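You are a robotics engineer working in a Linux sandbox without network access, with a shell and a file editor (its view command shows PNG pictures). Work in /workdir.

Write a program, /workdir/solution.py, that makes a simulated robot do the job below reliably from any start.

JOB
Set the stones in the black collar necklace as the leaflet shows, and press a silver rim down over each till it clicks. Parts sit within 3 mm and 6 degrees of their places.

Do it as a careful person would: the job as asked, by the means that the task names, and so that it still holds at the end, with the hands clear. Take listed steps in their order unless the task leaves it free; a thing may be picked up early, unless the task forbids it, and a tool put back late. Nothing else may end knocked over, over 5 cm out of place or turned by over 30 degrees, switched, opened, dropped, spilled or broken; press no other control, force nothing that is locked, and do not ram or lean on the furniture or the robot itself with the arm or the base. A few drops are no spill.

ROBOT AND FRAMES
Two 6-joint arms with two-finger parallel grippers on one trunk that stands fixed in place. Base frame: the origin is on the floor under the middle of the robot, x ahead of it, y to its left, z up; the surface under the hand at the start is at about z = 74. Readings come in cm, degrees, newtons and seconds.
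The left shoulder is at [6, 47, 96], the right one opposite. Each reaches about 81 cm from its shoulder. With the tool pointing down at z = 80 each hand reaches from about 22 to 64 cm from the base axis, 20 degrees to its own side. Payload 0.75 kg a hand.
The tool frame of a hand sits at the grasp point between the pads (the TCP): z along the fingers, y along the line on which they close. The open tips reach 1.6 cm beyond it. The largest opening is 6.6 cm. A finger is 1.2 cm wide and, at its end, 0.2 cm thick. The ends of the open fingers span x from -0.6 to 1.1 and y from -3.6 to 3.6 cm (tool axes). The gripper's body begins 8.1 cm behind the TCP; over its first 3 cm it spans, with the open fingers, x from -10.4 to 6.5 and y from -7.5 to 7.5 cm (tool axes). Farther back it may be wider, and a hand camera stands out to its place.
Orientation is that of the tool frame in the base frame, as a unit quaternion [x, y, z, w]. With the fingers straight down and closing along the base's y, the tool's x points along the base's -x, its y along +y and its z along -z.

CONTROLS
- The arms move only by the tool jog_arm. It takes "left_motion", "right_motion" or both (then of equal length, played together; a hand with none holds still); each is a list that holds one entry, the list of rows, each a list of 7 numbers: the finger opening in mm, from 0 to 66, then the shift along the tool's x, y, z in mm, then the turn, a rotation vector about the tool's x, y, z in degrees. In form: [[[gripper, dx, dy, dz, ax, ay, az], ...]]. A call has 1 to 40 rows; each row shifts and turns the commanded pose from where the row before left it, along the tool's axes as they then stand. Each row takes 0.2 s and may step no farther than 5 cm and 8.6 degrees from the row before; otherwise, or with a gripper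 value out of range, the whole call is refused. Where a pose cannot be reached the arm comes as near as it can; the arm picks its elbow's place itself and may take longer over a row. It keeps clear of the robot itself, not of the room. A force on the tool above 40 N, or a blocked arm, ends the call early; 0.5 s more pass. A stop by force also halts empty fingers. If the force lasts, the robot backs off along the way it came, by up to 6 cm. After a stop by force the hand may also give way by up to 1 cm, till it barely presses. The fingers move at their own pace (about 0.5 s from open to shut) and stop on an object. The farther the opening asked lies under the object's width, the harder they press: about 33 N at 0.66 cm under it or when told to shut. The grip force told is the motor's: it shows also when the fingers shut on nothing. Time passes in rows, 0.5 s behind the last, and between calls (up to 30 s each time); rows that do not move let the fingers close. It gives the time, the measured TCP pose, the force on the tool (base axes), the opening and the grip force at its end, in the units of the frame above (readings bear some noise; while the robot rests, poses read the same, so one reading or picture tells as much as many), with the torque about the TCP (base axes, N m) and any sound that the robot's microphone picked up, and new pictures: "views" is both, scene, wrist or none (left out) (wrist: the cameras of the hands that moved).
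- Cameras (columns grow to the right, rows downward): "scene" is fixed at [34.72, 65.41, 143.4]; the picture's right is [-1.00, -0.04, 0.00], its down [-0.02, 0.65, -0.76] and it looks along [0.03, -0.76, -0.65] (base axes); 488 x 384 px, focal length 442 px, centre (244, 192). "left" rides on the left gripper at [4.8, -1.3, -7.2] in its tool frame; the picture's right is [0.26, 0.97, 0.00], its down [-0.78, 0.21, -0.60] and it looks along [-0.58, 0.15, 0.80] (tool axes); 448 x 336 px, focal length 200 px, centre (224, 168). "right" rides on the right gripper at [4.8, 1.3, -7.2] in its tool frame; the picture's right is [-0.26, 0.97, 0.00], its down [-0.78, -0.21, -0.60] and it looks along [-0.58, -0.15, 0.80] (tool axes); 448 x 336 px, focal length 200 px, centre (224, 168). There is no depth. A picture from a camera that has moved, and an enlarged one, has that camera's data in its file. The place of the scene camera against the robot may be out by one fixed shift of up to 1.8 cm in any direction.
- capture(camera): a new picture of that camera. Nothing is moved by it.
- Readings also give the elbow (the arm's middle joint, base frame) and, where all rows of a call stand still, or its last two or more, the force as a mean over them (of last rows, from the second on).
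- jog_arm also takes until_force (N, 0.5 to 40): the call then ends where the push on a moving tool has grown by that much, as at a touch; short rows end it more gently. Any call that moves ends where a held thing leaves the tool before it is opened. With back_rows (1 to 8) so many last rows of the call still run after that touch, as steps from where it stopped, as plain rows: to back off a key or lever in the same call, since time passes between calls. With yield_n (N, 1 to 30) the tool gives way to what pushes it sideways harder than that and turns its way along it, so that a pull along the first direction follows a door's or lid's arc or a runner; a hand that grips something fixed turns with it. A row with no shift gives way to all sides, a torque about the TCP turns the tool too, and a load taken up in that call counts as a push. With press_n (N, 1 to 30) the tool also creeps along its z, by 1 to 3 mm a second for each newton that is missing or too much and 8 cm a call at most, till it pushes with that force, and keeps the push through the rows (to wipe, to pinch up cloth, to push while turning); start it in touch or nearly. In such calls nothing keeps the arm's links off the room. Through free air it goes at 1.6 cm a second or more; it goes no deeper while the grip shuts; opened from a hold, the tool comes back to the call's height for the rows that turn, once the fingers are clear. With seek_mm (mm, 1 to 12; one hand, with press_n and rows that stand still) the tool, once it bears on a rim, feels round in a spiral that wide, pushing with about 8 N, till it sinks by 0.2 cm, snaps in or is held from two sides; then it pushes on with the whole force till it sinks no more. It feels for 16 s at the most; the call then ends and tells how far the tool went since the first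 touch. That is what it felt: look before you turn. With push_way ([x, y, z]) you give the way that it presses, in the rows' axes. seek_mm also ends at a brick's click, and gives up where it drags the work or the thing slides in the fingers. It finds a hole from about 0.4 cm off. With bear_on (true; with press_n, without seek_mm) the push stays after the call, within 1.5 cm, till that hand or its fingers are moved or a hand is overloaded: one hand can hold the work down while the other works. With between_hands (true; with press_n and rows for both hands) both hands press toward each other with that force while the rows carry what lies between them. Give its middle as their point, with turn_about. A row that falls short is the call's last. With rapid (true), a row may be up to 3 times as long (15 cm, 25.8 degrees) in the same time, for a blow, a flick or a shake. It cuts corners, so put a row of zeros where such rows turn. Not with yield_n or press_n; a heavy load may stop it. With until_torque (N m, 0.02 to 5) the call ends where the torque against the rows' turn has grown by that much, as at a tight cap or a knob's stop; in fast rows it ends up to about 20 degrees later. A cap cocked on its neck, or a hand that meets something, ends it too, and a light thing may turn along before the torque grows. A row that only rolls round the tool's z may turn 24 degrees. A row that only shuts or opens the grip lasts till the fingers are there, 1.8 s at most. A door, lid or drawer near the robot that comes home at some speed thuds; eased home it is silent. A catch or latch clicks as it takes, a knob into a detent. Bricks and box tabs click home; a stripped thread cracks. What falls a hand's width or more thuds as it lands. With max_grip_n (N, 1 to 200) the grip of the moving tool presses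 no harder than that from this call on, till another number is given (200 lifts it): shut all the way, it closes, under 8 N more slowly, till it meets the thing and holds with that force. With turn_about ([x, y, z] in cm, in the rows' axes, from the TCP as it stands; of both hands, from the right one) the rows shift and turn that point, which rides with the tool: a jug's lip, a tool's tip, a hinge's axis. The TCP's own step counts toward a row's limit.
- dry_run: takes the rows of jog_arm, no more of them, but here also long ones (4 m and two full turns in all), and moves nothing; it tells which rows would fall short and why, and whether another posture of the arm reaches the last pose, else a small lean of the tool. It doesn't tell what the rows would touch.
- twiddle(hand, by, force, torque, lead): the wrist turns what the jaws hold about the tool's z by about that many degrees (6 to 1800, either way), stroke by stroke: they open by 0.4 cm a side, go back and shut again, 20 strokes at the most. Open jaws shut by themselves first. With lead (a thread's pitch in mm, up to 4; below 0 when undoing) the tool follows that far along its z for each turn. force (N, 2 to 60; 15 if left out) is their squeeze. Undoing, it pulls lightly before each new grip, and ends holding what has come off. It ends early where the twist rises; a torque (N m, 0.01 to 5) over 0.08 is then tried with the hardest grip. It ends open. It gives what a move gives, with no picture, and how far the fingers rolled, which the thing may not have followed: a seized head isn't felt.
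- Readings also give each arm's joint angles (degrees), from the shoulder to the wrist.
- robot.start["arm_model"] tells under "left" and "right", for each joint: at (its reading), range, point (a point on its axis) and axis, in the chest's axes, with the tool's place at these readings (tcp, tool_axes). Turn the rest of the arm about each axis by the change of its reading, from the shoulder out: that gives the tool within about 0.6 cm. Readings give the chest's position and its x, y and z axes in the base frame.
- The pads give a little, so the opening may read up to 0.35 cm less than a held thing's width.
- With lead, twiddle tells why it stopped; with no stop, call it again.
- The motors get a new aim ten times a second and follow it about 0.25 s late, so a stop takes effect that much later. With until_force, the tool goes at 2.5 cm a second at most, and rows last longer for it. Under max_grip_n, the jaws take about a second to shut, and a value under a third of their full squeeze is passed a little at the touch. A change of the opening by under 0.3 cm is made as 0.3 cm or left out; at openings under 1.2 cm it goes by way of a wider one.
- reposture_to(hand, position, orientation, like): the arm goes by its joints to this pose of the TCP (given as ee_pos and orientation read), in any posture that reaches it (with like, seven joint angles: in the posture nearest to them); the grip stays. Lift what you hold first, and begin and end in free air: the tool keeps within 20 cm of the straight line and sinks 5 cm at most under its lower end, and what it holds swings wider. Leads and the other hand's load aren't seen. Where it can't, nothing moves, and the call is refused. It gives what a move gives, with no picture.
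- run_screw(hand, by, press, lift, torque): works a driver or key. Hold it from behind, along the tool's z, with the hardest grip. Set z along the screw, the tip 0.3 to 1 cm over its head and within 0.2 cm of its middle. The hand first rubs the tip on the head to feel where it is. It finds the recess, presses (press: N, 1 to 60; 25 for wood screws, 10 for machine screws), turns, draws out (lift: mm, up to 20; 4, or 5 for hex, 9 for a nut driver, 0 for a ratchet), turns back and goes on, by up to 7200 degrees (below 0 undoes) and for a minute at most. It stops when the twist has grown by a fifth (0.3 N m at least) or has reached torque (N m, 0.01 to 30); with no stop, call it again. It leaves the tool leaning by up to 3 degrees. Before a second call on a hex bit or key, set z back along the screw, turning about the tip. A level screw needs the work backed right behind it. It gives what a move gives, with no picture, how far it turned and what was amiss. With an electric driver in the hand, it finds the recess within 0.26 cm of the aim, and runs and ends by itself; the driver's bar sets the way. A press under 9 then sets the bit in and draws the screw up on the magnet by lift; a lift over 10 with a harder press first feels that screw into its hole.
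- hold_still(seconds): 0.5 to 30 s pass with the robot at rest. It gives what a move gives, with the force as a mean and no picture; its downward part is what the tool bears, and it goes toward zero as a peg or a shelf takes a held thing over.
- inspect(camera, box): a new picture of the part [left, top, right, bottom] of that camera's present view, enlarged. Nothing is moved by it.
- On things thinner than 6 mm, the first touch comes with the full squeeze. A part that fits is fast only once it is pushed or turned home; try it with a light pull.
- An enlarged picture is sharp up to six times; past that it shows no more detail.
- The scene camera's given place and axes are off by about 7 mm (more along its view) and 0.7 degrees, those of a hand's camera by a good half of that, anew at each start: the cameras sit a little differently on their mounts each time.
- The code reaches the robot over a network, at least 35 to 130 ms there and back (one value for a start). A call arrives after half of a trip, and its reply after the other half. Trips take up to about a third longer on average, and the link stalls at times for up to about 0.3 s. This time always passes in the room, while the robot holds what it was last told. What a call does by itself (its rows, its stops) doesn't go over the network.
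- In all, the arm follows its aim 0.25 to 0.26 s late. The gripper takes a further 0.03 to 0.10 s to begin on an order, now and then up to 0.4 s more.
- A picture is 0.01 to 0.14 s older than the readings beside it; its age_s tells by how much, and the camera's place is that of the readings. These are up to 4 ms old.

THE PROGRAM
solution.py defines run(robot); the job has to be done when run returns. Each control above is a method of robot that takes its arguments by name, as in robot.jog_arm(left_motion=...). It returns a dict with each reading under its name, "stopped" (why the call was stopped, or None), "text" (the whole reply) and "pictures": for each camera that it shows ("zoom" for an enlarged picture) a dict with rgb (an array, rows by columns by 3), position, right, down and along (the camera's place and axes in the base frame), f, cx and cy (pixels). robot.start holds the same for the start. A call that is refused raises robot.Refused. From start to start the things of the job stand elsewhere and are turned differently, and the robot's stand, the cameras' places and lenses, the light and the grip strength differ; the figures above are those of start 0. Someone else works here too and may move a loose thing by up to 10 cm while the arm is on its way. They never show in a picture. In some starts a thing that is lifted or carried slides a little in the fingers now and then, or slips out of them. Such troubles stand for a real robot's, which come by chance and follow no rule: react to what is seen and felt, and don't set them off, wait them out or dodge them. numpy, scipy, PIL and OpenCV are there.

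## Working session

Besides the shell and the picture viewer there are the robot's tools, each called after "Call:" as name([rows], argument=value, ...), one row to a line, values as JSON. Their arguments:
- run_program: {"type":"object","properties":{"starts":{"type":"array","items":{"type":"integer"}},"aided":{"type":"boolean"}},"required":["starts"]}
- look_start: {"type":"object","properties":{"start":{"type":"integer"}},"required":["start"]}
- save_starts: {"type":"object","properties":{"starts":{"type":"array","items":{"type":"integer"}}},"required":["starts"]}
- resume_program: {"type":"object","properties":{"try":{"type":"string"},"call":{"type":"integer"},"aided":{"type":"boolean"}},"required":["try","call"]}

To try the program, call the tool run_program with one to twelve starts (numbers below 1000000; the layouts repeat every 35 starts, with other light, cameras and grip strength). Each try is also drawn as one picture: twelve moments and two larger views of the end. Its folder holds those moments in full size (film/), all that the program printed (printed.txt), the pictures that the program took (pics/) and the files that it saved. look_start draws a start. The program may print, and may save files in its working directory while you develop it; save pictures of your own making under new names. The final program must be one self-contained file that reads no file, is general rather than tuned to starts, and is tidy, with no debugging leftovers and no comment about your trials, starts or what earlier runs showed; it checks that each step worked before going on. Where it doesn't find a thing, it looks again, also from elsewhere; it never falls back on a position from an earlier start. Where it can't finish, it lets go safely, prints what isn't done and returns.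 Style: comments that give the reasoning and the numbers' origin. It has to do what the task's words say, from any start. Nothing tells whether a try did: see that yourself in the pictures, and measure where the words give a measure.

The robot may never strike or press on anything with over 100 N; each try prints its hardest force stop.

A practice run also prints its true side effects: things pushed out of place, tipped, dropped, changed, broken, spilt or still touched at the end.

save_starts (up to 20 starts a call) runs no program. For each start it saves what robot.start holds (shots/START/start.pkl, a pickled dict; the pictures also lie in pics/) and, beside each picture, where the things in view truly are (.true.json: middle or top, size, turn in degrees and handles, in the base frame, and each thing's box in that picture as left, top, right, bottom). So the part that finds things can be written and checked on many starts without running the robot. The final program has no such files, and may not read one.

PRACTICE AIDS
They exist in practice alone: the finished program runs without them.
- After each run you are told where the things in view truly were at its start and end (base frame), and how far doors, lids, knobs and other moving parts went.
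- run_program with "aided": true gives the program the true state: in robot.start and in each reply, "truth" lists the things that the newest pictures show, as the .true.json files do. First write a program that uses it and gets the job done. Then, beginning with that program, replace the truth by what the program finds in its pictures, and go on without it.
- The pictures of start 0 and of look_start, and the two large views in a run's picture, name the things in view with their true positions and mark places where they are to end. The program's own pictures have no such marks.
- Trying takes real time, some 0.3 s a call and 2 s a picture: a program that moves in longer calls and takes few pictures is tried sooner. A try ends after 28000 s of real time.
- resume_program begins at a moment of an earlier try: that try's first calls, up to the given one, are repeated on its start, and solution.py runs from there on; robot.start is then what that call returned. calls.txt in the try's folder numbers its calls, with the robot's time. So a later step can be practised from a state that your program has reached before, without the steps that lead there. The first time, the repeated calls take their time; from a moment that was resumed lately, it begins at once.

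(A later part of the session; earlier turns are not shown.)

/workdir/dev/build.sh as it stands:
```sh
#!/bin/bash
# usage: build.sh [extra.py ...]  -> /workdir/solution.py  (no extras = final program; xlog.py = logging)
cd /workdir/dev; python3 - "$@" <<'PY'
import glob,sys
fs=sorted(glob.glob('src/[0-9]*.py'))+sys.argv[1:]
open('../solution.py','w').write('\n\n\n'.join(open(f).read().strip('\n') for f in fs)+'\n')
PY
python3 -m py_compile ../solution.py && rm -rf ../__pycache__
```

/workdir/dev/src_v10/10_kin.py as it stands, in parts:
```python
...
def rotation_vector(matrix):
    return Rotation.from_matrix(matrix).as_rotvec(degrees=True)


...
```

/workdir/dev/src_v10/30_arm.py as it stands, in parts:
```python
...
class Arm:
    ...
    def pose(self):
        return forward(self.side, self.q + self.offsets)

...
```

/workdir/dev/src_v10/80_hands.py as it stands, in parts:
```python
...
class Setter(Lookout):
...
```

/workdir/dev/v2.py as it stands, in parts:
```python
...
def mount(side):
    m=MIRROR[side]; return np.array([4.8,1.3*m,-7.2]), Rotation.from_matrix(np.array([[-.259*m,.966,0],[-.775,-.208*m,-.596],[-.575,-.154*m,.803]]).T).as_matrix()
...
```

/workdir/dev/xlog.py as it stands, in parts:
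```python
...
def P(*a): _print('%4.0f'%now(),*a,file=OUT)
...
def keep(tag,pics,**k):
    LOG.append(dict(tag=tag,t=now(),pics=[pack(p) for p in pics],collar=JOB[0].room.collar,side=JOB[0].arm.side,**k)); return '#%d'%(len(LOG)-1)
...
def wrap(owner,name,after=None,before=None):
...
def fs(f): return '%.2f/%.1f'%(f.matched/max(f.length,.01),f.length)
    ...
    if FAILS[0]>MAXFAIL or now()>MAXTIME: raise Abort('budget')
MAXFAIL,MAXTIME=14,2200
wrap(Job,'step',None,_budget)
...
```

Call:
run_program(starts=[1001,1002,1003,1004,1005,1006,1007,1008,1009,1010,1011,1012])

```text
start 1001: the program ran to its end; ended at 1231 s after 849 calls; force stops 0; side effects: none; picture: runs/057_start1001/film.png
truly, at the start (base frame, cm): large purple stone middle [63.5, 18.8, 75.8], turned 145.0 degrees; medium teal stone middle [53.2, 18.7, 75.7], turned 63.0 degrees; medium teal stone middle [64.5, 25.2, 75.7], turned 60.0 degrees; small red stone middle [47.6, 29.3, 74.9], turned 5.0 degrees; small red stone middle [43.6, 25.2, 75.7], turned 154.0 degrees; tiny blue stone middle [54.9, 23.4, 75.6], turned 165.0 degrees; tiny blue stone middle [30.0, 18.7, 74.5], turned 131.0 degrees; large silver rim middle [45.6, -36.7, 74.4], turned 78.0 degrees; medium silver rim middle [60.5, -23.6, 75.5], turned -25.0 degrees; medium silver rim middle [62.9, -14.0, 75.5], turned 44.0 degrees; small silver rim middle [36.5, -22.2, 74.4], turned -1.0 degrees; small silver rim middle [42.2, 12.0, 75.5], turned -7.0 degrees; tiny silver rim middle [41.9, 0.7, 75.5], turned -34.0 degrees; tiny silver rim middle [31.8, -29.1, 74.4], turned 23.0 degrees; black collar necklace middle [55.2, 0.0, 75.5], turned -90.0 degrees; collar stone board middle [53.5, 0.0, 74.8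], turned -90.0 degrees
truly, at the end (base frame, cm): large purple stone middle [49.2, 0.2, 76.2], turned 123.0 degrees; medium teal stone middle [50.0, -3.4, 76.1], turned 110.0 degrees; medium teal stone middle [50.1, 3.7, 76.1], turned -31.0 degrees; small red stone middle [52.2, 6.3, 76.1], turned -135.0 degrees; small red stone middle [52.0, -6.0, 76.1], turned -124.0 degrees; tiny blue stone middle [54.8, -7.5, 76.0], turned 130.0 degrees; tiny blue stone middle [55.0, 7.7, 76.0], turned -118.0 degrees; large silver rim middle [49.2, 0.1, 75.9], turned -20.0 degrees; medium silver rim middle [50.0, -3.5, 75.9], turned -6.0 degrees; medium silver rim middle [50.1, 3.7, 75.9], turned 67.0 degrees; small silver rim middle [52.1, -6.1, 75.9], turned 142.0 degrees; small silver rim middle [52.3, 6.3, 75.9], turned -73.0 degrees; tiny silver rim middle [55.0, 7.7, 75.9], turned -81.0 degrees; tiny silver rim middle [54.8, -7.5, 75.9], turned 114.0 degrees; black collar necklace middle [55.3, 0.1, 75.5], turned -91.0 degrees; collar stone board middle [53.5, 0.0, 74.8], turned -90.0 degrees
Trying again: stopped in row 35 (left hand): the held thing left the tool; the commanded pose is now the measured one.

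start 1002: the program ran to its end; ended at 1202 s after 829 calls; force stops 0; side effects: none; picture: runs/057_start1002/film.png
truly, at the start (base frame, cm): large purple stone middle [38.4, 20.6, 74.7], turned 143.0 degrees; medium teal stone middle [47.5, 31.9, 74.6], turned -22.0 degrees; medium teal stone middle [62.6, 20.1, 75.7], turned -78.0 degrees; small red stone middle [33.0, 6.6, 74.6], turned -157.0 degrees; small red stone middle [53.7, 24.8, 75.7], turned -23.0 degrees; tiny blue stone middle [41.9, 30.2, 74.5], turned 34.0 degrees; tiny blue stone middle [38.5, 13.7, 74.5], turned 18.0 degrees; large silver rim middle [41.6, -28.8, 75.0], turned 171.0 degrees; medium silver rim middle [34.1, -7.3, 74.4], turned -29.0 degrees; medium silver rim middle [53.2, -23.5, 75.5], turned 77.0 degrees; small silver rim middle [62.3, -26.7, 75.5], turned -141.0 degrees; small silver rim middle [58.2, -13.5, 75.5], turned 145.0 degrees; tiny silver rim middle [38.3, -19.4, 74.4], turned -122.0 degrees; tiny silver rim middle [48.7, -32.5, 74.4], turned 29.0 degrees; medium yellow stone middle [46.0, 18.8, 75.7], turned -90.0 degrees; black collar necklace middle [55.2, 0.0, 75.5], turned -90.0 degrees
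truly, at the end (base frame, cm): large purple stone middle [49.2, 0.0, 76.2], turned -112.0 degrees; medium teal stone middle [50.0, 3.6, 76.1], turned 64.0 degrees; medium teal stone middle [50.0, -3.6, 76.1], turned -93.0 degrees; small red stone middle [52.2, -6.2, 76.1], turned -179.0 degrees; small red stone middle [52.1, 6.2, 76.1], turned -150.0 degrees; tiny blue stone middle [54.9, 7.6, 76.0], turned 154.0 degrees; tiny blue stone middle [54.9, -7.6, 76.0], turned -22.0 degrees; large silver rim middle [49.2, -0.1, 75.9], turned 1.0 degrees; medium silver rim middle [50.0, 3.5, 75.9], turned -23.0 degrees; medium silver rim middle [50.0, -3.6, 75.9], turned 32.0 degrees; small silver rim middle [52.2, -6.2, 75.9], turned -117.0 degrees; small silver rim middle [52.1, 6.1, 75.9], turned 179.0 degrees; tiny silver rim middle [54.8, 7.6, 75.9], turned -56.0 degrees; tiny silver rim middle [54.9, -7.6, 75.9], turned -121.0 degrees; black collar necklace middle [55.2, 0.0, 75.5], turned -90.0 degrees; collar stone board middle [53.5, 0.0, 74.8], turned -90.0 degrees

start 1003: the program ran to its end; ended at 1035 s after 761 calls; force stops 0; side effects: none; picture: runs/057_start1003/film.png
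truly, at the start (base frame, cm): large purple stone middle [42.0, -9.8, 74.7], turned -108.0 degrees; medium teal stone middle [51.9, 34.3, 74.6], turned 157.0 degrees; medium teal stone middle [41.0, 10.5, 74.6], turned -114.0 degrees; small red stone middle [35.1, 19.4, 74.6], turned -25.0 degrees; small red stone middle [49.0, 6.9, 75.7], turned -159.0 degrees; tiny blue stone middle [52.9, -12.3, 75.6], turned 53.0 degrees; tiny blue stone middle [34.3, 10.2, 74.5], turned 65.0 degrees; large silver rim middle [52.4, -28.5, 75.3], turned -129.0 degrees; medium silver rim middle [63.7, -19.2, 75.5], turned -109.0 degrees; medium silver rim middle [43.5, -21.7, 74.4], turned -55.0 degrees; small silver rim middle [64.8, -30.9, 74.4], turned 38.0 degrees; small silver rim middle [58.4, -23.9, 75.5], turned -103.0 degrees; tiny silver rim middle [63.6, 12.7, 75.5], turned -180.0 degrees; tiny silver rim middle [47.2, -0.4, 75.5], turned 132.0 degrees; black collar necklace middle [60.2, 0.0, 75.5], turned -90.0 degrees; medium yellow stone middle [51.0, 18.8, 75.7], turned -90.0 degrees
truly, at the end (base frame, cm): large purple stone middle [54.2, -0.2, 76.2], turned -24.0 degrees; medium teal stone middle [55.0, 3.4, 76.1], turned -76.0 degrees; medium teal stone middle [55.1, -3.7, 76.1], turned -121.0 degrees; small red stone middle [57.1, 6.1, 76.1], turned -138.0 degrees; small red stone middle [57.3, -6.3, 76.1], turned 163.0 degrees; tiny blue stone middle [60.1, -7.7, 76.0], turned 74.0 degrees; tiny blue stone middle [59.9, 7.5, 76.0], turned -63.0 degrees; large silver rim middle [54.2, -0.2, 75.9], turned 26.0 degrees; medium silver rim middle [55.0, 3.4, 75.9], turned -116.0 degrees; medium silver rim middle [55.1, -3.7, 75.9], turned 62.0 degrees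; small silver rim middle [57.3, -6.3, 75.9], turned 68.0 degrees; small silver rim middle [57.1, 6.1, 75.9], turned 17.0 degrees; tiny silver rim middle [59.8, 7.5, 75.9], turned -142.0 degrees; tiny silver rim middle [60.0, -7.7, 75.9], turned 125.0 degrees; black collar necklace middle [60.3, -0.1, 75.5], turned -89.0 degrees; medium yellow stone middle [51.0, 18.8, 75.7], turned -90.0 degrees

start 1004: the program ran to its end; ended at 1123 s after 757 calls; force stops 0; side effects: none; picture: runs/057_start1004/film.png
truly, at the start (base frame, cm): large purple stone middle [54.3, 25.4, 75.8], turned -32.0 degrees; medium teal stone middle [28.6, 13.0, 74.6], turned 33.0 degrees; medium teal stone middle [35.7, 6.7, 74.6], turned -71.0 degrees; small red stone middle [64.5, 24.5, 75.7], turned 64.0 degrees; small red stone middle [51.3, 13.9, 75.7], turned 24.0 degrees; tiny blue stone middle [38.7, 19.7, 74.8], turned 90.0 degrees; tiny blue stone middle [34.1, 16.2, 74.5], turned 88.0 degrees; large silver rim middle [40.8, -21.6, 75.2], turned 13.0 degrees; medium silver rim middle [43.6, 9.8, 75.5], turned -134.0 degrees; medium silver rim middle [61.9, -15.7, 75.5], turned 16.0 degrees; small silver rim middle [48.3, -25.2, 75.5], turned 167.0 degrees; small silver rim middle [32.9, -5.8, 74.4], turned -22.0 degrees; tiny silver rim middle [39.0, -7.9, 74.4], turned -89.0 degrees; tiny silver rim middle [38.4, -16.0, 74.4], turned -98.0 degrees; medium yellow stone middle [46.0, 18.8, 75.7], turned -90.0 degrees; black collar necklace middle [55.2, 0.0, 75.5], turned -90.0 degrees
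truly, at the end (base frame, cm): large purple stone middle [49.2, 0.0, 76.2], turned 10.0 degrees; medium teal stone middle [50.0, 3.5, 76.1], turned -71.0 degrees; medium teal stone middle [50.0, -3.7, 76.1], turned -146.0 degrees; small red stone middle [52.1, 6.1, 76.1], turned 94.0 degrees; small red stone middle [52.2, -6.3, 76.1], turned -74.0 degrees; tiny blue stone middle [54.8, 7.6, 76.0], turned 17.0 degrees; tiny blue stone middle [55.0, -7.6, 76.0], turned 72.0 degrees; large silver rim middle [49.2, -0.1, 75.9], turned -146.0 degrees; medium silver rim middle [50.0, 3.5, 75.9], turned -65.0 degrees; medium silver rim middle [50.1, -3.7, 75.9], turned 110.0 degrees; small silver rim middle [52.2, -6.2, 75.9], turned -5.0 degrees; small silver rim middle [52.1, 6.1, 75.9], turned 82.0 degrees; tiny silver rim middle [54.8, 7.6, 75.9], turned -68.0 degrees; tiny silver rim middle [55.0, -7.6, 75.9], turned 103.0 degrees; black collar necklace middle [55.2, 0.0, 75.5], turned -89.0 degrees; collar stone board middle [53.5, 0.0, 74.8], turned -90.0 degrees
Trying again: the large purple stone isn't where it was.
Trying again: the large rim doesn't sit right.

start 1005: the program ran to its end; ended at 1256 s after 861 calls; force stops 0; side effects: none; picture: runs/057_start1005/film.png
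truly, at the start (base frame, cm): large purple stone middle [41.9, 4.9, 75.8], turned 103.0 degrees; medium teal stone middle [60.1, 13.9, 75.7], turned -14.0 degrees; medium teal stone middle [26.8, 8.1, 74.6], turned 8.0 degrees; small red stone middle [62.8, 22.0, 75.7], turned 22.0 degrees; small red stone middle [47.0, 31.8, 74.6], turned 48.0 degrees; tiny blue stone middle [60.3, 6.7, 75.6], turned 153.0 degrees; tiny blue stone middle [54.8, 12.3, 75.6], turned 159.0 degrees; large silver rim middle [60.9, -24.6, 75.5], turned -55.0 degrees; medium silver rim middle [41.0, -39.2, 74.4], turned -54.0 degrees; medium silver rim middle [40.9, -2.5, 75.2], turned 22.0 degrees; small silver rim middle [48.5, -30.9, 75.5], turned -47.0 degrees; small silver rim middle [44.8, -21.6, 75.5], turned 28.0 degrees; tiny silver rim middle [48.7, -39.3, 74.4], turned -8.0 degrees; tiny silver rim middle [57.5, -32.3, 75.5], turned 152.0 degrees; black collar necklace middle [55.2, -5.0, 75.5], turned -90.0 degrees; medium yellow stone middle [46.0, 13.8, 75.7], turned -90.0 degrees
truly, at the end (base frame, cm): large purple stone middle [49.2, -4.5, 76.2], turned 27.0 degrees; medium teal stone middle [50.3, -1.0, 76.1], turned -13.0 degrees; medium teal stone middle [49.9, -8.2, 76.1], turned -84.0 degrees; small red stone middle [51.9, -10.8, 76.1], turned 71.0 degrees; small red stone middle [52.5, 1.5, 76.1], turned -151.0 degrees; tiny blue stone middle [54.7, -12.4, 76.0], turned -44.0 degrees; tiny blue stone middle [55.3, 2.8, 76.0], turned 91.0 degrees; large silver rim middle [49.3, -4.5, 75.9], turned -34.0 degrees; medium silver rim middle [50.0, -8.2, 75.9], turned -124.0 degrees; medium silver rim middle [50.3, -1.0, 75.9], turned -114.0 degrees; small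 silver rim middle [51.9, -10.9, 75.9], turned -128.0 degrees; small silver rim middle [52.5, 1.5, 75.9], turned -128.0 degrees; tiny silver rim middle [54.6, -12.4, 75.9], turned -158.0 degrees; tiny silver rim middle [55.3, 2.8, 75.9], turned 109.0 degrees; black collar necklace middle [55.3, -4.8, 75.5], turned -93.0 degrees; collar stone board middle [53.6, -4.9, 74.8], turned -90.0 degrees
Trying again: the medium rim didn't click.
Trying again: the small rim doesn't sit right.

start 1006: the program ran to its end; ended at 4031 s after 2319 calls; force stops 1, the hardest at 40 N; side effects: none; picture: runs/057_start1006/film.png
truly, at the start (base frame, cm): large purple stone middle [39.9, 20.3, 74.7], turned -156.0 degrees; medium teal stone middle [49.8, 32.7, 74.6], turned 8.0 degrees; medium teal stone middle [27.8, 17.2, 74.6], turned 155.0 degrees; small red stone middle [40.2, -1.4, 74.6], turned 18.0 degrees; small red stone middle [63.3, 12.5, 75.7], turned 37.0 degrees; tiny blue stone middle [49.0, -18.1, 75.6], turned 164.0 degrees; tiny blue stone middle [57.9, 32.3, 74.5], turned -64.0 degrees; large silver rim middle [33.8, -19.2, 74.4], turned -14.0 degrees; medium silver rim middle [42.3, -17.8, 75.5], turned 33.0 degrees; medium silver rim middle [33.8, 9.2, 74.4], turned -38.0 degrees; small silver rim middle [56.3, -17.9, 75.5], turned -72.0 degrees; small silver rim middle [42.9, 3.3, 75.5], turned 169.0 degrees; tiny silver rim middle [58.0, -24.2, 75.5], turned -176.0 degrees; tiny silver rim middle [36.7, -7.4, 74.4], turned 51.0 degrees; medium yellow stone middle [46.0, 18.8, 75.7], turned -90.0 degrees; black collar necklace middle [55.2, 0.0, 75.5], turned -90.0 degrees
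truly, at the end (base frame, cm): large purple stone middle [49.3, 0.0, 76.2], turned -2.0 degrees; medium teal stone middle [50.1, 3.6, 76.1], turned 137.0 degrees; medium teal stone middle [50.2, -3.6, 76.1], turned 28.0 degrees; small red stone middle [52.3, -6.1, 76.1], turned 47.0 degrees; small red stone middle [52.3, 6.2, 76.1], turned 47.0 degrees; tiny blue stone middle [49.1, -18.1, 75.6], turned 164.0 degrees; tiny blue stone middle [57.9, 32.3, 74.5], turned -64.0 degrees; large silver rim middle [33.8, -19.2, 74.4], turned -14.0 degrees; medium silver rim middle [42.4, -17.8, 75.5], turned 34.0 degrees; medium silver rim middle [50.1, 3.6, 76.1], turned -142.0 degrees; small silver rim middle [56.4, -17.8, 75.5], turned -72.0 degrees; small silver rim middle [52.2, 6.2, 75.9], turned 161.0 degrees; tiny silver rim middle [58.1, -24.1, 75.5], turned -176.0 degrees; tiny silver rim middle [36.7, -7.4, 74.4], turned 51.0 degrees; black collar necklace middle [55.4, 0.0, 75.5], turned -90.0 degrees; collar stone board middle [53.6, 0.1, 74.8], turned -90.0 degrees
e force on the tool passed its limit at 40 N (the readings are from after the stop); the commanded pose is now the measured one.
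Trying again: the fingers don't get down beside the large rim.
Trying again: the fingers don't get down beside the large rim.
Trying again: the fingers don't get down beside the large rim.
Trying again: the fingers don't get down beside the large rim.
Trying again: the fingers don't get down beside the large rim.
Trying again: the fingers don't get down beside the large rim.
Trying again: the fingers don't get down beside the large rim.
Trying again: the fingers don't get down beside the large rim.
Trying again: the fingers don't get down beside the large rim.
Trying again: the fingers don't get down beside the medium rim.
Trying again: the fingers don't get down beside the medium rim.
Trying again: the fingers don't get down beside the medium rim.
Trying again: the fingers don't get down beside the medium rim.
Trying again: the fingers don't get down beside the medium rim.
Trying again: the fingers don't get down beside the medium rim.
Trying again: the fingers don't get down beside the medium rim.
Trying again: the fingers don't get down beside the medium rim.
Trying again: the fingers don't get down beside the medium rim.
Trying again: the fingers don't get down beside the medium rim.
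Trying again: the fingers don't get down beside the medium rim.
Trying again: the fingers don't get down beside the medium rim.
Trying again: there is no way to take the small rim.
Trying again: there is no way to take the small rim.
Trying again: there is no way to take the small rim.
Trying again: there is no way to take the small rim.
Trying again: the fingers don't get down beside the small rim.
Trying again: the fingers don't get down beside the small rim.
Trying again: the fingers don't get down beside the small rim.
Trying again: the fingers don't get down beside the small rim.
Trying again: the fingers don't get down beside the small rim.
Trying again: the fingers don't get down beside the small rim.
Trying again: the fingers don't get down beside the small rim.
Trying again: the fingers don't get down beside the small rim.
Trying again: the fingers don't get down beside the small rim.
Trying again: the fingers don't get down beside the small rim.
Trying again: the fingers don't get down beside the small rim.
Not done: 2 x tiny blue stone.
Not done: 1 x large rim.
Not done: 2 x medium rim.
Not done: 1 x small rim.
Not done: 2 x tiny rim.

start 1007: the program ran to its end; ended at 1016 s after 750 calls; force stops 0; side effects: none; picture: runs/057_start1007/film.png
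truly, at the start (base frame, cm): large purple stone middle [37.0, 12.4, 75.8], turned -146.0 degrees; medium teal stone middle [55.9, 19.3, 75.7], turned 117.0 degrees; medium teal stone middle [50.2, 26.2, 75.7], turned 20.0 degrees; small red stone middle [49.8, 34.3, 74.6], turned -1.0 degrees; small red stone middle [45.2, 32.4, 74.6], turned 163.0 degrees; tiny blue stone middle [29.2, 18.5, 74.5], turned -65.0 degrees; tiny blue stone middle [31.4, 13.0, 74.5], turned -79.0 degrees; large silver rim middle [35.1, -13.0, 75.0], turned 98.0 degrees; medium silver rim middle [31.6, -6.2, 74.4], turned 45.0 degrees; medium silver rim middle [30.3, 4.3, 74.4], turned -66.0 degrees; small silver rim middle [44.6, -36.7, 74.4], turned -128.0 degrees; small silver rim middle [58.3, -20.0, 75.5], turned 4.0 degrees; tiny silver rim middle [35.8, -21.7, 75.1], turned -129.0 degrees; tiny silver rim middle [36.7, -27.7, 75.1], turned -117.0 degrees; black collar necklace middle [50.2, 0.0, 75.5], turned -90.0 degrees; collar stone board middle [48.5, 0.0, 74.8], turned -90.0 degrees
truly, at the end (base frame, cm): large purple stone middle [44.2, 0.3, 76.2], turned 87.0 degrees; medium teal stone middle [44.8, -3.2, 76.1], turned 142.0 degrees; medium teal stone middle [45.2, 3.9, 76.1], turned 56.0 degrees; small red stone middle [47.5, 6.4, 76.1], turned -137.0 degrees; small red stone middle [46.8, -5.9, 76.1], turned -94.0 degrees; tiny blue stone middle [50.3, 7.7, 76.0], turned -168.0 degrees; tiny blue stone middle [49.5, -7.5, 76.0], turned -77.0 degrees; large silver rim middle [44.2, 0.4, 75.9], turned -45.0 degrees; medium silver rim middle [44.9, -3.3, 75.9], turned 103.0 degrees; medium silver rim middle [45.2, 3.9, 75.9], turned -128.0 degrees; small silver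 rim middle [46.9, -5.9, 75.9], turned 106.0 degrees; small silver rim middle [47.4, 6.4, 75.9], turned -32.0 degrees; tiny silver rim middle [50.2, 7.7, 75.9], turned 84.0 degrees; tiny silver rim middle [49.6, -7.5, 75.9], turned 91.0 degrees; medium yellow stone middle [41.0, 18.8, 75.7], turned -90.0 degrees; black collar necklace middle [50.3, 0.1, 75.5], turned -93.0 degrees

start 1008: the program ran to its end; ended at 1092 s after 745 calls; force stops 0; side effects: none; picture: runs/057_start1008/film.png
truly, at the start (base frame, cm): large purple stone middle [42.1, 6.9, 75.8], turned -70.0 degrees; medium teal stone middle [42.2, 38.9, 74.6], turned 113.0 degrees; medium teal stone middle [43.2, 12.0, 75.7], turned 119.0 degrees; small red stone middle [42.4, 30.0, 75.7], turned -11.0 degrees; small red stone middle [52.0, 17.2, 75.7], turned 123.0 degrees; tiny blue stone middle [42.7, 20.3, 75.6], turned 169.0 degrees; tiny blue stone middle [44.8, 16.0, 75.6], turned -6.0 degrees; large silver rim middle [62.7, -27.0, 74.4], turned -22.0 degrees; medium silver rim middle [40.8, -13.8, 75.2], turned 130.0 degrees; medium silver rim middle [57.3, -19.1, 75.5], turned -112.0 degrees; small silver rim middle [58.2, -14.1, 75.5], turned -117.0 degrees; small silver rim middle [64.1, -15.9, 75.5], turned -135.0 degrees; tiny silver rim middle [40.8, -1.3, 75.1], turned 5.0 degrees; tiny silver rim middle [30.4, -21.1, 74.4], turned 75.0 degrees; medium yellow stone middle [46.0, 23.8, 75.7], turned -90.0 degrees; small green stone middle [59.0, 29.1, 75.7], turned -90.0 degrees
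truly, at the end (base frame, cm): large purple stone middle [49.2, 5.0, 76.2], turned 176.0 degrees; medium teal stone middle [50.1, 8.7, 76.1], turned -168.0 degrees; medium teal stone middle [50.0, 1.4, 76.1], turned -9.0 degrees; small red stone middle [52.3, 11.3, 76.1], turned 145.0 degrees; small red stone middle [52.1, -1.2, 76.1], turned 19.0 degrees; tiny blue stone middle [55.0, 12.6, 76.0], turned 2.0 degrees; tiny blue stone middle [54.8, -2.6, 76.0], turned -95.0 degrees; large silver rim middle [49.2, 5.1, 75.9], turned 61.0 degrees; medium silver rim middle [50.1, 8.6, 75.9], turned 2.0 degrees; medium silver rim middle [50.0, 1.5, 75.9], turned -92.0 degrees; small silver rim middle [52.2, 11.2, 75.9], turned -158.0 degrees; small silver rim middle [52.1, -1.1, 75.9], turned -61.0 degrees; tiny silver rim middle [55.0, 12.6, 75.9], turned -171.0 degrees; tiny silver rim middle [54.9, -2.6, 75.9], turned -175.0 degrees; black collar necklace middle [55.3, 5.0, 75.5], turned -90.0 degrees; collar stone board middle [53.5, 5.0, 74.8], turned -90.0 degrees

start 1009: the program ran to its end; ended at 1054 s after 771 calls; force stops 0; side effects: none; picture: runs/057_start1009/film.png
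truly, at the start (base frame, cm): large purple stone middle [53.8, 33.8, 74.7], turned -169.0 degrees; medium teal stone middle [58.0, -17.5, 75.7], turned -163.0 degrees; medium teal stone middle [32.6, -6.9, 74.6], turned -151.0 degrees; small red stone middle [68.4, 27.8, 74.6], turned -94.0 degrees; small red stone middle [65.1, -12.2, 75.7], turned 103.0 degrees; tiny blue stone middle [28.0, 15.1, 74.5], turned 125.0 degrees; tiny blue stone middle [60.7, 20.1, 75.6], turned -30.0 degrees; large silver rim middle [63.3, -22.9, 75.5], turned 170.0 degrees; medium silver rim middle [53.5, -23.6, 75.5], turned -125.0 degrees; medium silver rim middle [43.7, -8.7, 75.5], turned 161.0 degrees; small silver rim middle [40.8, -1.2, 75.1], turned -16.0 degrees; small silver rim middle [61.9, -32.7, 74.4], turned -47.0 degrees; tiny silver rim middle [32.4, -13.4, 74.4], turned -40.0 degrees; tiny silver rim middle [46.9, -18.1, 75.5], turned 91.0 degrees; medium yellow stone middle [46.0, 18.8, 75.7], turned -90.0 degrees; black collar necklace middle [55.2, 0.0, 75.5], turned -90.0 degrees
truly, at the end (base frame, cm): large purple stone middle [49.2, 0.3, 76.2], turned 28.0 degrees; medium teal stone middle [49.9, -3.3, 76.1], turned -142.0 degrees; medium teal stone middle [50.2, 3.9, 76.1], turned -132.0 degrees; small red stone middle [52.3, 6.4, 76.1], turned -94.0 degrees; small red stone middle [51.9, -6.0, 76.1], turned 73.0 degrees; tiny blue stone middle [54.6, -7.5, 76.0], turned 100.0 degrees; tiny blue stone middle [55.2, 7.7, 76.0], turned -57.0 degrees; large silver rim middle [49.2, 0.3, 75.9], turned 179.0 degrees; medium silver rim middle [49.9, -3.3, 75.9], turned 28.0 degrees; medium silver rim middle [50.2, 3.8, 75.9], turned -87.0 degrees;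 small silver rim middle [52.4, 6.4, 75.9], turned 84.0 degrees; small silver rim middle [51.9, -6.0, 75.9], turned -11.0 degrees; tiny silver rim middle [55.2, 7.7, 75.9], turned 44.0 degrees; tiny silver rim middle [54.6, -7.5, 75.9], turned -179.0 degrees; black collar necklace middle [55.3, 0.1, 75.5], turned -92.0 degrees; collar stone board middle [53.5, 0.0, 74.8], turned -90.0 degrees
Trying again: the medium teal stone isn't where it was.

start 1010: the program ran to its end; ended at 1117 s after 781 calls; force stops 0; side effects: none; picture: runs/057_start1010/film.png
truly, at the start (base frame, cm): large purple stone middle [52.5, 35.6, 74.7], turned -118.0 degrees; medium teal stone middle [60.3, 20.8, 75.7], turned -84.0 degrees; medium teal stone middle [43.3, 13.4, 74.6], turned 174.0 degrees; small red stone middle [60.1, 31.1, 75.7], turned -124.0 degrees; small red stone middle [68.6, 24.9, 75.7], turned 20.0 degrees; tiny blue stone middle [35.1, 13.6, 74.5], turned -143.0 degrees; tiny blue stone middle [44.0, 19.3, 74.5], turned -79.0 degrees; large silver rim middle [63.7, -13.6, 75.5], turned -71.0 degrees; medium silver rim middle [48.3, -19.7, 75.5], turned -111.0 degrees; medium silver rim middle [45.9, -14.7, 75.2], turned -101.0 degrees; small silver rim middle [46.0, -5.5, 75.2], turned -150.0 degrees; small silver rim middle [51.7, 18.6, 75.5], turned -162.0 degrees; tiny silver rim middle [42.6, 0.6, 74.4], turned -18.0 degrees; tiny silver rim middle [60.5, -32.7, 74.4], turned -13.0 degrees; medium yellow stone middle [51.0, 23.8, 75.7], turned -90.0 degrees; small green stone middle [64.0, 29.1, 75.7], turned -90.0 degrees
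truly, at the end (base frame, cm): large purple stone middle [54.2, 5.4, 76.2], turned -33.0 degrees; medium teal stone middle [55.2, 8.9, 76.1], turned -100.0 degrees; medium teal stone middle [54.8, 1.7, 76.1], turned 98.0 degrees; small red stone middle [57.4, 11.4, 76.1], turned -96.0 degrees; small red stone middle [56.8, -1.0, 76.1], turned 36.0 degrees; tiny blue stone middle [59.5, -2.5, 76.0], turned -172.0 degrees; tiny blue stone middle [60.2, 12.7, 76.0], turned 81.0 degrees; large silver rim middle [54.2, 5.3, 75.9], turned -180.0 degrees; medium silver rim middle [54.9, 1.7, 75.9], turned 163.0 degrees; medium silver rim middle [55.2, 8.9, 75.9], turned -41.0 degrees; small silver rim middle [56.9, -1.0, 75.9], turned 67.0 degrees; small silver rim middle [57.4, 11.4, 75.9], turned 65.0 degrees; tiny silver rim middle [60.2, 12.7, 75.9], turned -9.0 degrees; tiny silver rim middle [59.6, -2.5, 75.9], turned 32.0 degrees; black collar necklace middle [60.2, 5.1, 75.5], turned -92.0 degrees; collar stone board middle [58.5, 5.0, 74.8], turned -90.0 degrees
Trying again: the medium rim didn't click.

start 1011: the program ran to its end; ended at 1122 s after 770 calls; force stops 0; side effects: none; picture: runs/057_start1011/film.png
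truly, at the start (base frame, cm): large purple stone middle [47.1, 23.4, 75.8], turned -27.0 degrees; medium teal stone middle [27.1, 13.9, 74.6], turned 131.0 degrees; medium teal stone middle [28.7, 25.8, 74.6], turned -121.0 degrees; small red stone middle [35.8, -2.4, 75.1], turned -107.0 degrees; small red stone middle [27.7, -8.8, 74.6], turned 96.0 degrees; tiny blue stone middle [59.1, -12.2, 75.6], turned -165.0 degrees; tiny blue stone middle [44.4, 35.4, 74.5], turned -38.0 degrees; large silver rim middle [27.8, -27.7, 74.4], turned -153.0 degrees; medium silver rim middle [51.1, -38.6, 74.4], turned 147.0 degrees; medium silver rim middle [58.9, 13.5, 75.5], turned 161.0 degrees; small silver rim middle [30.7, -13.3, 74.4], turned 73.0 degrees; small silver rim middle [50.2, -31.7, 74.4], turned 17.0 degrees; tiny silver rim middle [43.3, -30.4, 74.4], turned 47.0 degrees; tiny silver rim middle [37.3, -17.9, 75.5], turned -114.0 degrees; medium yellow stone middle [41.0, 18.8, 75.7], turned -90.0 degrees; small green stone middle [54.0, 24.1, 75.7], turned -90.0 degrees
truly, at the end (base frame, cm): large purple stone middle [44.1, 0.1, 76.2], turned -157.0 degrees; medium teal stone middle [45.0, -3.5, 76.1], turned 1.0 degrees; medium teal stone middle [45.0, 3.7, 76.1], turned 121.0 degrees; small red stone middle [47.2, 6.2, 76.1], turned 90.0 degrees; small red stone middle [47.1, -6.1, 76.1], turned -155.0 degrees; tiny blue stone middle [49.8, -7.6, 76.0], turned -148.0 degrees; tiny blue stone middle [49.9, 7.6, 76.0], turned -167.0 degrees; large silver rim middle [44.2, 0.0, 75.9], turned -36.0 degrees; medium silver rim middle [45.0, -3.6, 75.9], turned -26.0 degrees; medium silver rim middle [45.1, 3.6, 75.9], turned 88.0 degrees; small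 silver rim middle [47.2, 6.2, 75.9], turned -152.0 degrees; small silver rim middle [47.1, -6.2, 75.9], turned -16.0 degrees; tiny silver rim middle [49.9, -7.6, 75.9], turned -178.0 degrees; tiny silver rim middle [49.9, 7.6, 75.9], turned -28.0 degrees; black collar necklace middle [50.3, 0.0, 75.5], turned -90.0 degrees; collar stone board middle [48.5, 0.0, 74.8], turned -90.0 degrees
Trying again: the large purple stone isn't where it was.

start 1012: the program ran to its end; ended at 1074 s after 798 calls; force stops 3, the hardest at 42 N; side effects: none; picture: runs/057_start1012/film.png
truly, at the start (base frame, cm): large purple stone middle [38.7, 3.0, 75.8], turned 20.0 degrees; medium teal stone middle [29.2, -26.8, 74.6], turned 121.0 degrees; medium teal stone middle [58.6, 12.4, 75.7], turned 57.0 degrees; small red stone middle [47.4, 22.4, 74.6], turned -29.0 degrees; small red stone middle [34.9, 18.9, 74.6], turned -4.0 degrees; tiny blue stone middle [27.6, -19.6, 74.5], turned -140.0 degrees; tiny blue stone middle [40.3, 14.9, 75.6], turned 123.0 degrees; large silver rim middle [36.6, -32.6, 75.5], turned 177.0 degrees; medium silver rim middle [54.6, -29.9, 75.5], turned 141.0 degrees; medium silver rim middle [54.6, -34.9, 75.5], turned -179.0 degrees; small silver rim middle [43.4, -29.2, 75.5], turned 147.0 degrees; small silver rim middle [59.2, -22.3, 75.5], turned 137.0 degrees; tiny silver rim middle [48.7, -45.4, 74.4], turned -106.0 degrees; tiny silver rim middle [37.5, -15.3, 75.5], turned -71.0 degrees; medium yellow stone middle [41.0, 8.8, 75.7], turned -90.0 degrees; small green stone middle [54.0, 14.1, 75.7], turned -90.0 degrees
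truly, at the end (base frame, cm): large purple stone middle [44.2, -9.8, 76.2], turned 71.0 degrees; medium teal stone middle [44.9, -13.4, 76.1], turned 142.0 degrees; medium teal stone middle [45.1, -6.2, 76.1], turned 25.0 degrees; small red stone middle [47.3, -3.7, 76.1], turned -165.0 degrees; small red stone middle [47.0, -16.1, 76.1], turned 123.0 degrees; tiny blue stone middle [49.8, -17.5, 76.0], turned -6.0 degrees; tiny blue stone middle [50.0, -2.3, 76.0], turned -3.0 degrees; large silver rim middle [44.2, -9.8, 75.9], turned 56.0 degrees; medium silver rim middle [45.1, -6.3, 75.9], turned -56.0 degrees; medium silver rim middle [45.0, -13.4, 75.9], turned -166.0 degrees; small silver rim middle [47.0, -16.1, 75.9], turned -171.0 degrees; small silver rim middle [47.3, -3.7, 75.9], turned 161.0 degrees; tiny silver rim middle [49.7, -17.5, 75.9], turned -61.0 degrees; tiny silver rim middle [50.0, -2.4, 75.9], turned 31.0 degrees; black collar necklace middle [50.2, -10.0, 75.5], turned -91.0 degrees; collar stone board middle [48.5, -10.0, 74.8], turned -90.0 degrees
Trying again: the small rim didn't click.
Trying again: the small rim didn't click.
Trying again: the small rim didn't click.
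Trying again: the small rim won't come off its cup.
```

```bash
cd /workdir/runs/057_start1006; ls; ls pics | wc -l; head -30 printed.txt | cut -c1-260; head -5 calls.txt | cut -c1-300; grep -n -i "stop\|limit" calls.txt | head | cut -c1-300
```

```text
calls.txt
film
film.png
pics
printed.txt
solution.py
1892
Trying again: stopped in row 28 (left hand): the held thing left the tool; the commanded pose is now the measured one.
Trying again: the fingers don't get down beside the small red stone.
Trying again: the fingers don't get down beside the tiny blue stone.
Trying again: the fingers don't get down beside the tiny blue stone.
Trying again: the fingers don't get down beside the tiny blue stone.
Trying again: the fingers don't get down beside the tiny blue stone.
Trying again: the fingers don't get down beside the medium rim.
Trying again: the fingers don't get down beside the medium rim.
Trying again: the fingers don't get down beside the medium rim.
Trying again: the fingers don't get down beside the medium rim.
Trying again: there is no way to take the tiny blue stone.
Trying again: there is no way to take the tiny blue stone.
Trying again: there is no way to take the tiny blue stone.
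Trying again: there is no way to take the tiny blue stone.
Trying again: there is no way to take the tiny blue stone.
Trying again: there is no way to take the tiny blue stone.
Trying again: there is no way to take the tiny blue stone.
Trying again: there is no way to take the tiny blue stone.
Trying again: the fingers don't get down beside the large rim.
Trying again: the fingers don't get down beside the large rim.
Trying again: the fingers don't get down beside the large rim.
Trying again: the fingers don't get down beside the large rim.
Trying again: the fingers don't get down beside the large rim.
Trying again: the fingers don't get down beside the large rim.
Trying again: stopped in row 1 (right hand): the force on the tool passed its limit at 40 N (the readings are from after the stop); the commanded pose is now the measured one.
Trying again: the fingers don't get down beside the large rim.
Trying again: the fingers don't get down beside the large rim.
Trying again: the fingers don't get down beside the large rim.
Trying again: the fingers don't get down beside the large rim.
Trying again: the fingers don't get down beside the large rim.
1 1.7 s reposture_to
2 3.5 s reposture_to
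3 4.9 s jog_arm
4 5.0 s inspect
5 6.5 s jog_arm
```

View /workdir/runs/057_start1006/film.png

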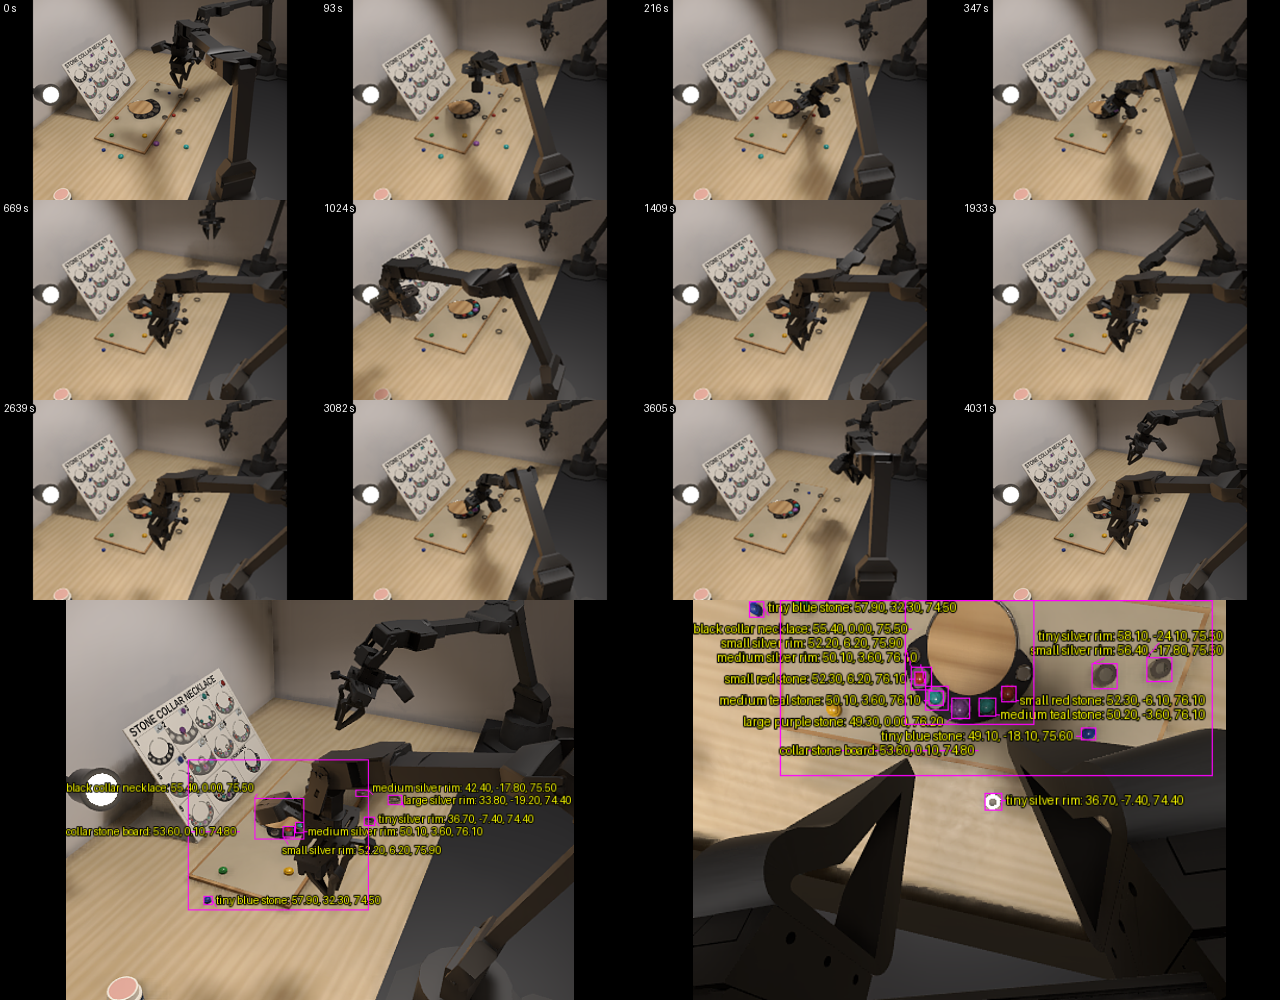

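```bash
cd /workdir/dev; sed -i 's/^MAXFAIL,MAXTIME=14,2200/MAXFAIL,MAXTIME=10,2200/' xlog.py; cat >> xlog.py <<'E'
wrap(None,'fit_mount',lambda r,a: P('mount',a.side,r,a.mount[0],rotation_vector(a.mount[1])))
wrap(None,'calibrate',lambda r,arms,room,si: P(' cal',si[-1][0].side,fs(si[-1][2]),keep('cal',[si[-1][1]],fit=si[-1][2].pose),si[-1][2].pose[0],room.collar[0],si[-1][0].offsets.round(1)))
EA=[]
wrap(Arm,'ease',lambda r,a,goal,**k: EA.append('%s>%s F%.0f'%(goal,a.pose[0]-goal,a.force[2])))
_take=Setter.take
def take(s,*a):
    EA.clear()
    try: return _take(s,*a)
    except Failed: P('  eases',*EA,'bias',s.arm.bias,'lag',s.arm.lag); raise
Setter.take=take
E
./build.sh xlog.py; ls ../runs/057_start1006/pics | head -8; cat ../runs/057_start1006/pics/$(ls ../runs/057_start1006/pics | grep json | sed -n 5p)
```

```text
000_left.json
000_left.png
000_right.json
000_right.png
000_scene.json
000_scene.png
004_zoom.json
004_zoom.png
{"position": [23.59, -40.7, 103.5], "right": [0.2535, 0.9673, -0.0095], "down": [0.7869, -0.2005, 0.5837], "along": [0.5626, -0.1555, -0.812], "f": 444.7, "cx": 226.2, "cy": 226.8, "age_s": 0.017}
```

Call:
run_program(starts=[1006])

```text
start 1006: the program ran to its end; ended at 935 s after 547 calls; force stops 1, the hardest at 55 N; side effects: none; picture: runs/058_start1006/film.png
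truly, at the start (base frame, cm): large purple stone middle [39.9, 20.3, 74.7], turned -156.0 degrees; medium teal stone middle [49.8, 32.7, 74.6], turned 8.0 degrees; medium teal stone middle [27.8, 17.2, 74.6], turned 155.0 degrees; small red stone middle [40.2, -1.4, 74.6], turned 18.0 degrees; small red stone middle [63.3, 12.5, 75.7], turned 37.0 degrees; tiny blue stone middle [49.0, -18.1, 75.6], turned 164.0 degrees; tiny blue stone middle [57.9, 32.3, 74.5], turned -64.0 degrees; large silver rim middle [33.8, -19.2, 74.4], turned -14.0 degrees; medium silver rim middle [42.3, -17.8, 75.5], turned 33.0 degrees; medium silver rim middle [33.8, 9.2, 74.4], turned -38.0 degrees; small silver rim middle [56.3, -17.9, 75.5], turned -72.0 degrees; small silver rim middle [42.9, 3.3, 75.5], turned 169.0 degrees; tiny silver rim middle [58.0, -24.2, 75.5], turned -176.0 degrees; tiny silver rim middle [36.7, -7.4, 74.4], turned 51.0 degrees; medium yellow stone middle [46.0, 18.8, 75.7], turned -90.0 degrees; black collar necklace middle [55.2, 0.0, 75.5], turned -90.0 degrees
truly, at the end (base frame, cm): large purple stone middle [49.2, 0.0, 76.2], turned 2.0 degrees; medium teal stone middle [50.0, 3.7, 76.1], turned 136.0 degrees; medium teal stone middle [50.0, -3.6, 76.1], turned 28.0 degrees; small red stone middle [39.9, -0.8, 74.6], turned 18.0 degrees; small red stone middle [52.2, 6.2, 76.1], turned 45.0 degrees; tiny blue stone middle [49.0, -18.1, 75.6], turned 164.0 degrees; tiny blue stone middle [57.9, 32.3, 74.5], turned -64.0 degrees; large silver rim middle [33.8, -19.2, 74.4], turned -14.0 degrees; medium silver rim middle [42.3, -17.8, 75.5], turned 33.0 degrees; medium silver rim middle [33.8, 9.2, 74.4], turned -38.0 degrees; small silver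 rim middle [42.9, 3.3, 75.5], turned 169.0 degrees; tiny silver rim middle [36.7, -7.4, 74.4], turned 51.0 degrees; black collar necklace middle [55.3, 0.0, 75.5], turned -90.0 degrees; collar stone board middle [53.5, 0.0, 74.8], turned -90.0 degrees; medium yellow stone middle [46.0, 18.8, 75.7], turned -90.0 degrees; small green stone middle [59.0, 24.1, 75.7], turned -90.0 degrees
abort
```

```bash
cd /workdir/runs/058_start1006; head -22 out.txt | cut -c1-230; echo ...; grep -n -B6 -A1 "don't get down" out.txt | head -50 | cut -c1-330
```

```text
   5 mount left True [ 5.38 -1.43 -7.43] [-31.21 -23.97  72.58]
   8 mount right True [ 4.8   1.07 -7.57] [-25.79 -33.46 100.25]
  15  cal right 0.90/109.6 #0 [55.87 -1.59 72.17] [57.11  0.98 75.18] [-0.2 -1.1 -0.7  2.2 -1.5  0.3]
  26  cal right 0.83/106.2 #1 [58.63  0.53 75.76] [57.55  1.26 74.27] [-0.  -0.4  0.2  2.5 -3.2 -0.1]
  29  cal right 0.91/99.1 #2 [57.5   1.21 74.32] [57.53  1.26 74.24] [-0.  -0.4  0.3  2.5 -3.3 -0.1]
  34 no collar #3
  36  cal right 0.85/93.8 #4 [58.05  1.36 74.7 ] [57.95  1.48 74.39] [-0.1  0.1 -0.5  2.4 -3.2 -0.2]
  39  cal right 0.84/104.2 #5 [58.47  0.83 74.73] [58.06  1.55 74.37] [ 0.   0.4 -0.7  2.4 -3.2 -0.3]
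  48  cal left 0.90/110.4 #6 [57.3   0.18 74.47] [58.26  1.25 74.44] [-2.4  0.3  0.2  1.7  0.1 -1.8]
  59  cal left 0.82/109.1 #7 [58.48  1.97 74.06] [58.31  1.13 74.55] [-2.1 -0.   0.4  1.4 -0.4 -1.2]
  61  cal left 0.91/103.2 #8 [58.27  1.29 74.5 ] [58.32  1.1  74.58] [-2.1  0.   0.4  1.4 -0.5 -1.2]
  66  cal left 0.73/97.5 #9 [58.58  1.37 74.77] [58.33  1.03 74.71] [-1.9  0.1  0.   1.3 -0.2 -0.9]
  68  cal left 0.85/77.4 #10 [58.34  1.   74.78] [58.33  1.04 74.7 ] [-1.9  0.2  0.   1.2 -0.2 -0.9]
  72  cal left 0.84/97.8 #11 [58.28  1.15 74.76] [58.35  1.01 74.73] [-1.9  0.3 -0.2  1.1 -0.1 -0.8]
  72 ready [58.35  1.01 74.73] [-1.9  0.3 -0.2  1.1 -0.1 -0.8] [-0.5 -0.3 -0.2  2.6 -3.2 -0.8]
 106 survey [58.35  1.01 74.73] 46 lapur 41,21 T155 m6; metea 29,17 T176 m7; meyel 47,19 T176 m6; merim 35,10 T7 m12; metea 50,34 T4 m6; smred 64,14 T177 m5; smgre 60,26 T176 m5; smred 41,-1 T8 m4; smrim 44,4 T16 m8; tirim 38,-7 T
 106 STEP call 54
 115  identify #21 large  T0 m12.9 | large  T180 m10.1 | large  T24 m-0.5 0.74/18.5 0.76/18.7
 115   recognised large purple stone T0 lead 8.9
 115 examined True True large purple stone [40.5 20.9 74.3] T0 
 115 PLAN large purple stone [40.5 20.9 74.3] T0 cup 0 left cost 2.9 slant 27 lean 27 pad [-0.   0.   1.4] open 3.8
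 120   refit take #22 0.83/15.4 [0.07 0.08 0.09] 0.8
...
94- 287   recognised small red stone T1 lead 8.8
95- 287 examined True True small red stone [41.5 -0.7 74.2] T0 
96- 287 PLAN small red stone [41.5 -0.7 74.2] T0 cup -51.45 right cost 4.3 slant 27 lean 27 pad [-0.   0.   1.4] open 3.1
97- 298   refit take #69 0.87/12.3 [-0.24  0.03 -0.15] 0.7
98- 300   refit take #70 0.86/11.2 [-0.02  0.01 -0.01] 0.7
99- 305   eases [40.57 -0.67 76.27]>[-0.06 -0.   -0.17] F4 [40.57 -0.67 75.72]>[0.02 0.04 0.14] F8 [40.57 -0.67 75.22]>[0.12 0.26 0.62] F12 [40.57 -0.68 75.22]>[0.14 0.23 0.6 ] F14 bias [-0.21  2.23  0.09 -0.04 -0.28 -0.17] lag [-0.18 -0.17  0.55 -0.03 -0.31  0.12]
100: 305 !! Trying again: the fingers don't get down beside the small red stone.
101- 310 STEP call 192
--
103- 318   recognised small red stone T1 lead 5.7
104- 318 examined True True small red stone [41.2 -1.1 74.2] T0 
105- 318 PLAN small red stone [41.2 -1.1 74.2] T0 cup -51.45 right cost 5.7 slant -18 lean -18 pad [0.66 0.   1.4 ] open 3.1
106- 322   refit take #72 0.83/13.8 [ 0.27 -0.1   0.08] 0.3
107- 324   refit take #73 0.76/13.4 [ 0.03 -0.02 -0.03] 0.1
108- 329   eases [41.72 -1.18 76.21]>[-0.01 -0.06  0.64] F9 [41.72 -1.18 75.71]>[0.03 0.55 1.13] F16 [41.71 -1.2  75.72]>[0.04 0.6  1.14] F19 bias [-0.36  2.98  0.11  0.02 -0.29 -0.25] lag [-0.11 -0.06  0.67 -0.06 -0.37  0.21]
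109: 329 !! Trying again: the fingers don't get down beside the small red stone.
110- 334 STEP call 206
--
112- 340   recognised small red stone T1 lead 7.9
113- 340 examined True True small red stone [41.3 -1.  74.2] T0 
114- 340 PLAN small red stone [41.3 -1.  74.2] T0 cup -51.45 right cost 6.8 slant 27 lean 27 pad [-0.   0.   1.4] open 3.1
115- 346   refit take #75 0.85/12.3 [-0.08  0.34 -0.17] 0.9
116- 348   refit take #76 0.89/11.2 [0.02 0.02 0.03] 0.1
117- 353   eases [40.58 -0.69 76.28]>[-0.2  -0.07 -0.09] F3 [40.58 -0.69 75.74]>[-0.04  0.07  0.14] F4 [40.58 -0.69 75.24]>[0.05 0.28 0.59] F12 [40.58 -0.69 75.24]>[0.08 0.37 0.59] F15 bias [-0.36  2.28  0.19 -0.17 -0.46  0.35] lag [-0.05 -0.07  0.58  0.04 -0.27  0.13]
118: 353 !! Trying again: the fingers don't get down beside the small red stone.
119- 358 STEP call 221
--
121- 367   recognised small red stone T1 lead 5.6
122- 367 examined True True small red stone [41.2 -1.  74.2] T0 
123- 367 PLAN small red stone [41.2 -1.  74.2] T0 cup -51.45 right cost 7.2 slant 27 lean 27 pad [-0.   0.   1.4] open 2.5
124- 375   refit take #78 0.85/12.4 [-0.08  0.39 -0.1 ] 0.4
125- 377   refit take #79 0.91/11.2 [-0.02  0.01  0.02] 0.1
126- 382   eases [40.53 -0.89 75.79]>[0.07 0.31 0.69] F10 [40.53 -0.9  75.29]>[0.11 0.58 1.17] F18 [40.5  -0.93 75.27]>[0.15 0.61 1.18] F36 bias [-0.82  4.45  0.37  0.33 -0.23 -0.22] lag [-0.25  0.13  0.72 -0.22 -0.44  0.54]
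127: 382 !! Trying again: the fingers don't get down beside the small red stone.
128- 388 STEP call 235
--
132- 574   recognised small red stone T1 lead 8.3
133- 574 examined True True small red stone [41.  -0.5 74.2] T0 
134- 574 PLAN small red stone [41.  -0.5 74.2] T0 cup -51.45 right cost 4.1 slant 30 lean 30 pad [-0.   0.   1.4] open 3.1
135- 580   refit take #134 0.81/12.3 [-0.05  0.25 -0.22] 0.5
136- 582   refit take #135 0.87/11.2 [-0.02  0.01  0.03] 0.6
137- 587   eases [40.28 -0.19 76.2 ]>[-0.03 -0.08 -0.05] F5 [40.28 -0.18 75.66]>[0.03 0.04 0.13] F7 [40.28 -0.18 75.16]>[0.1  0.19 0.65] F13 [40.28 -0.19 75.15]>[0.13 0.3  0.62] F12 bias [-0.22  1.03 -0.15  0.02 -0.14 -0.1 ] lag [-0.    0.65  0.8  -0.18 -0.52  0.29]
138: 587 !! Trying again: the fingers don't get down beside the small red stone.
139- 592 STEP call 358
--
141- 600   recognised small red stone T1 lead 6.4
142- 600 examined True True small red stone [41.  -0.6 74.2] T0 
143- 600 PLAN small red stone [41.  -0.6 74.2] T0 cup -51.45 right cost 4.6 slant 30 lean 30 pad [-0.   0.   1.4] open 3.1
144- 609   refit take #137 0.87/12.3 [-0.05  0.4  -0.07] 0.2
145- 610   refit take #138 0.89/11.2 [ 0.05  0.01 -0.02] 0.2
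```

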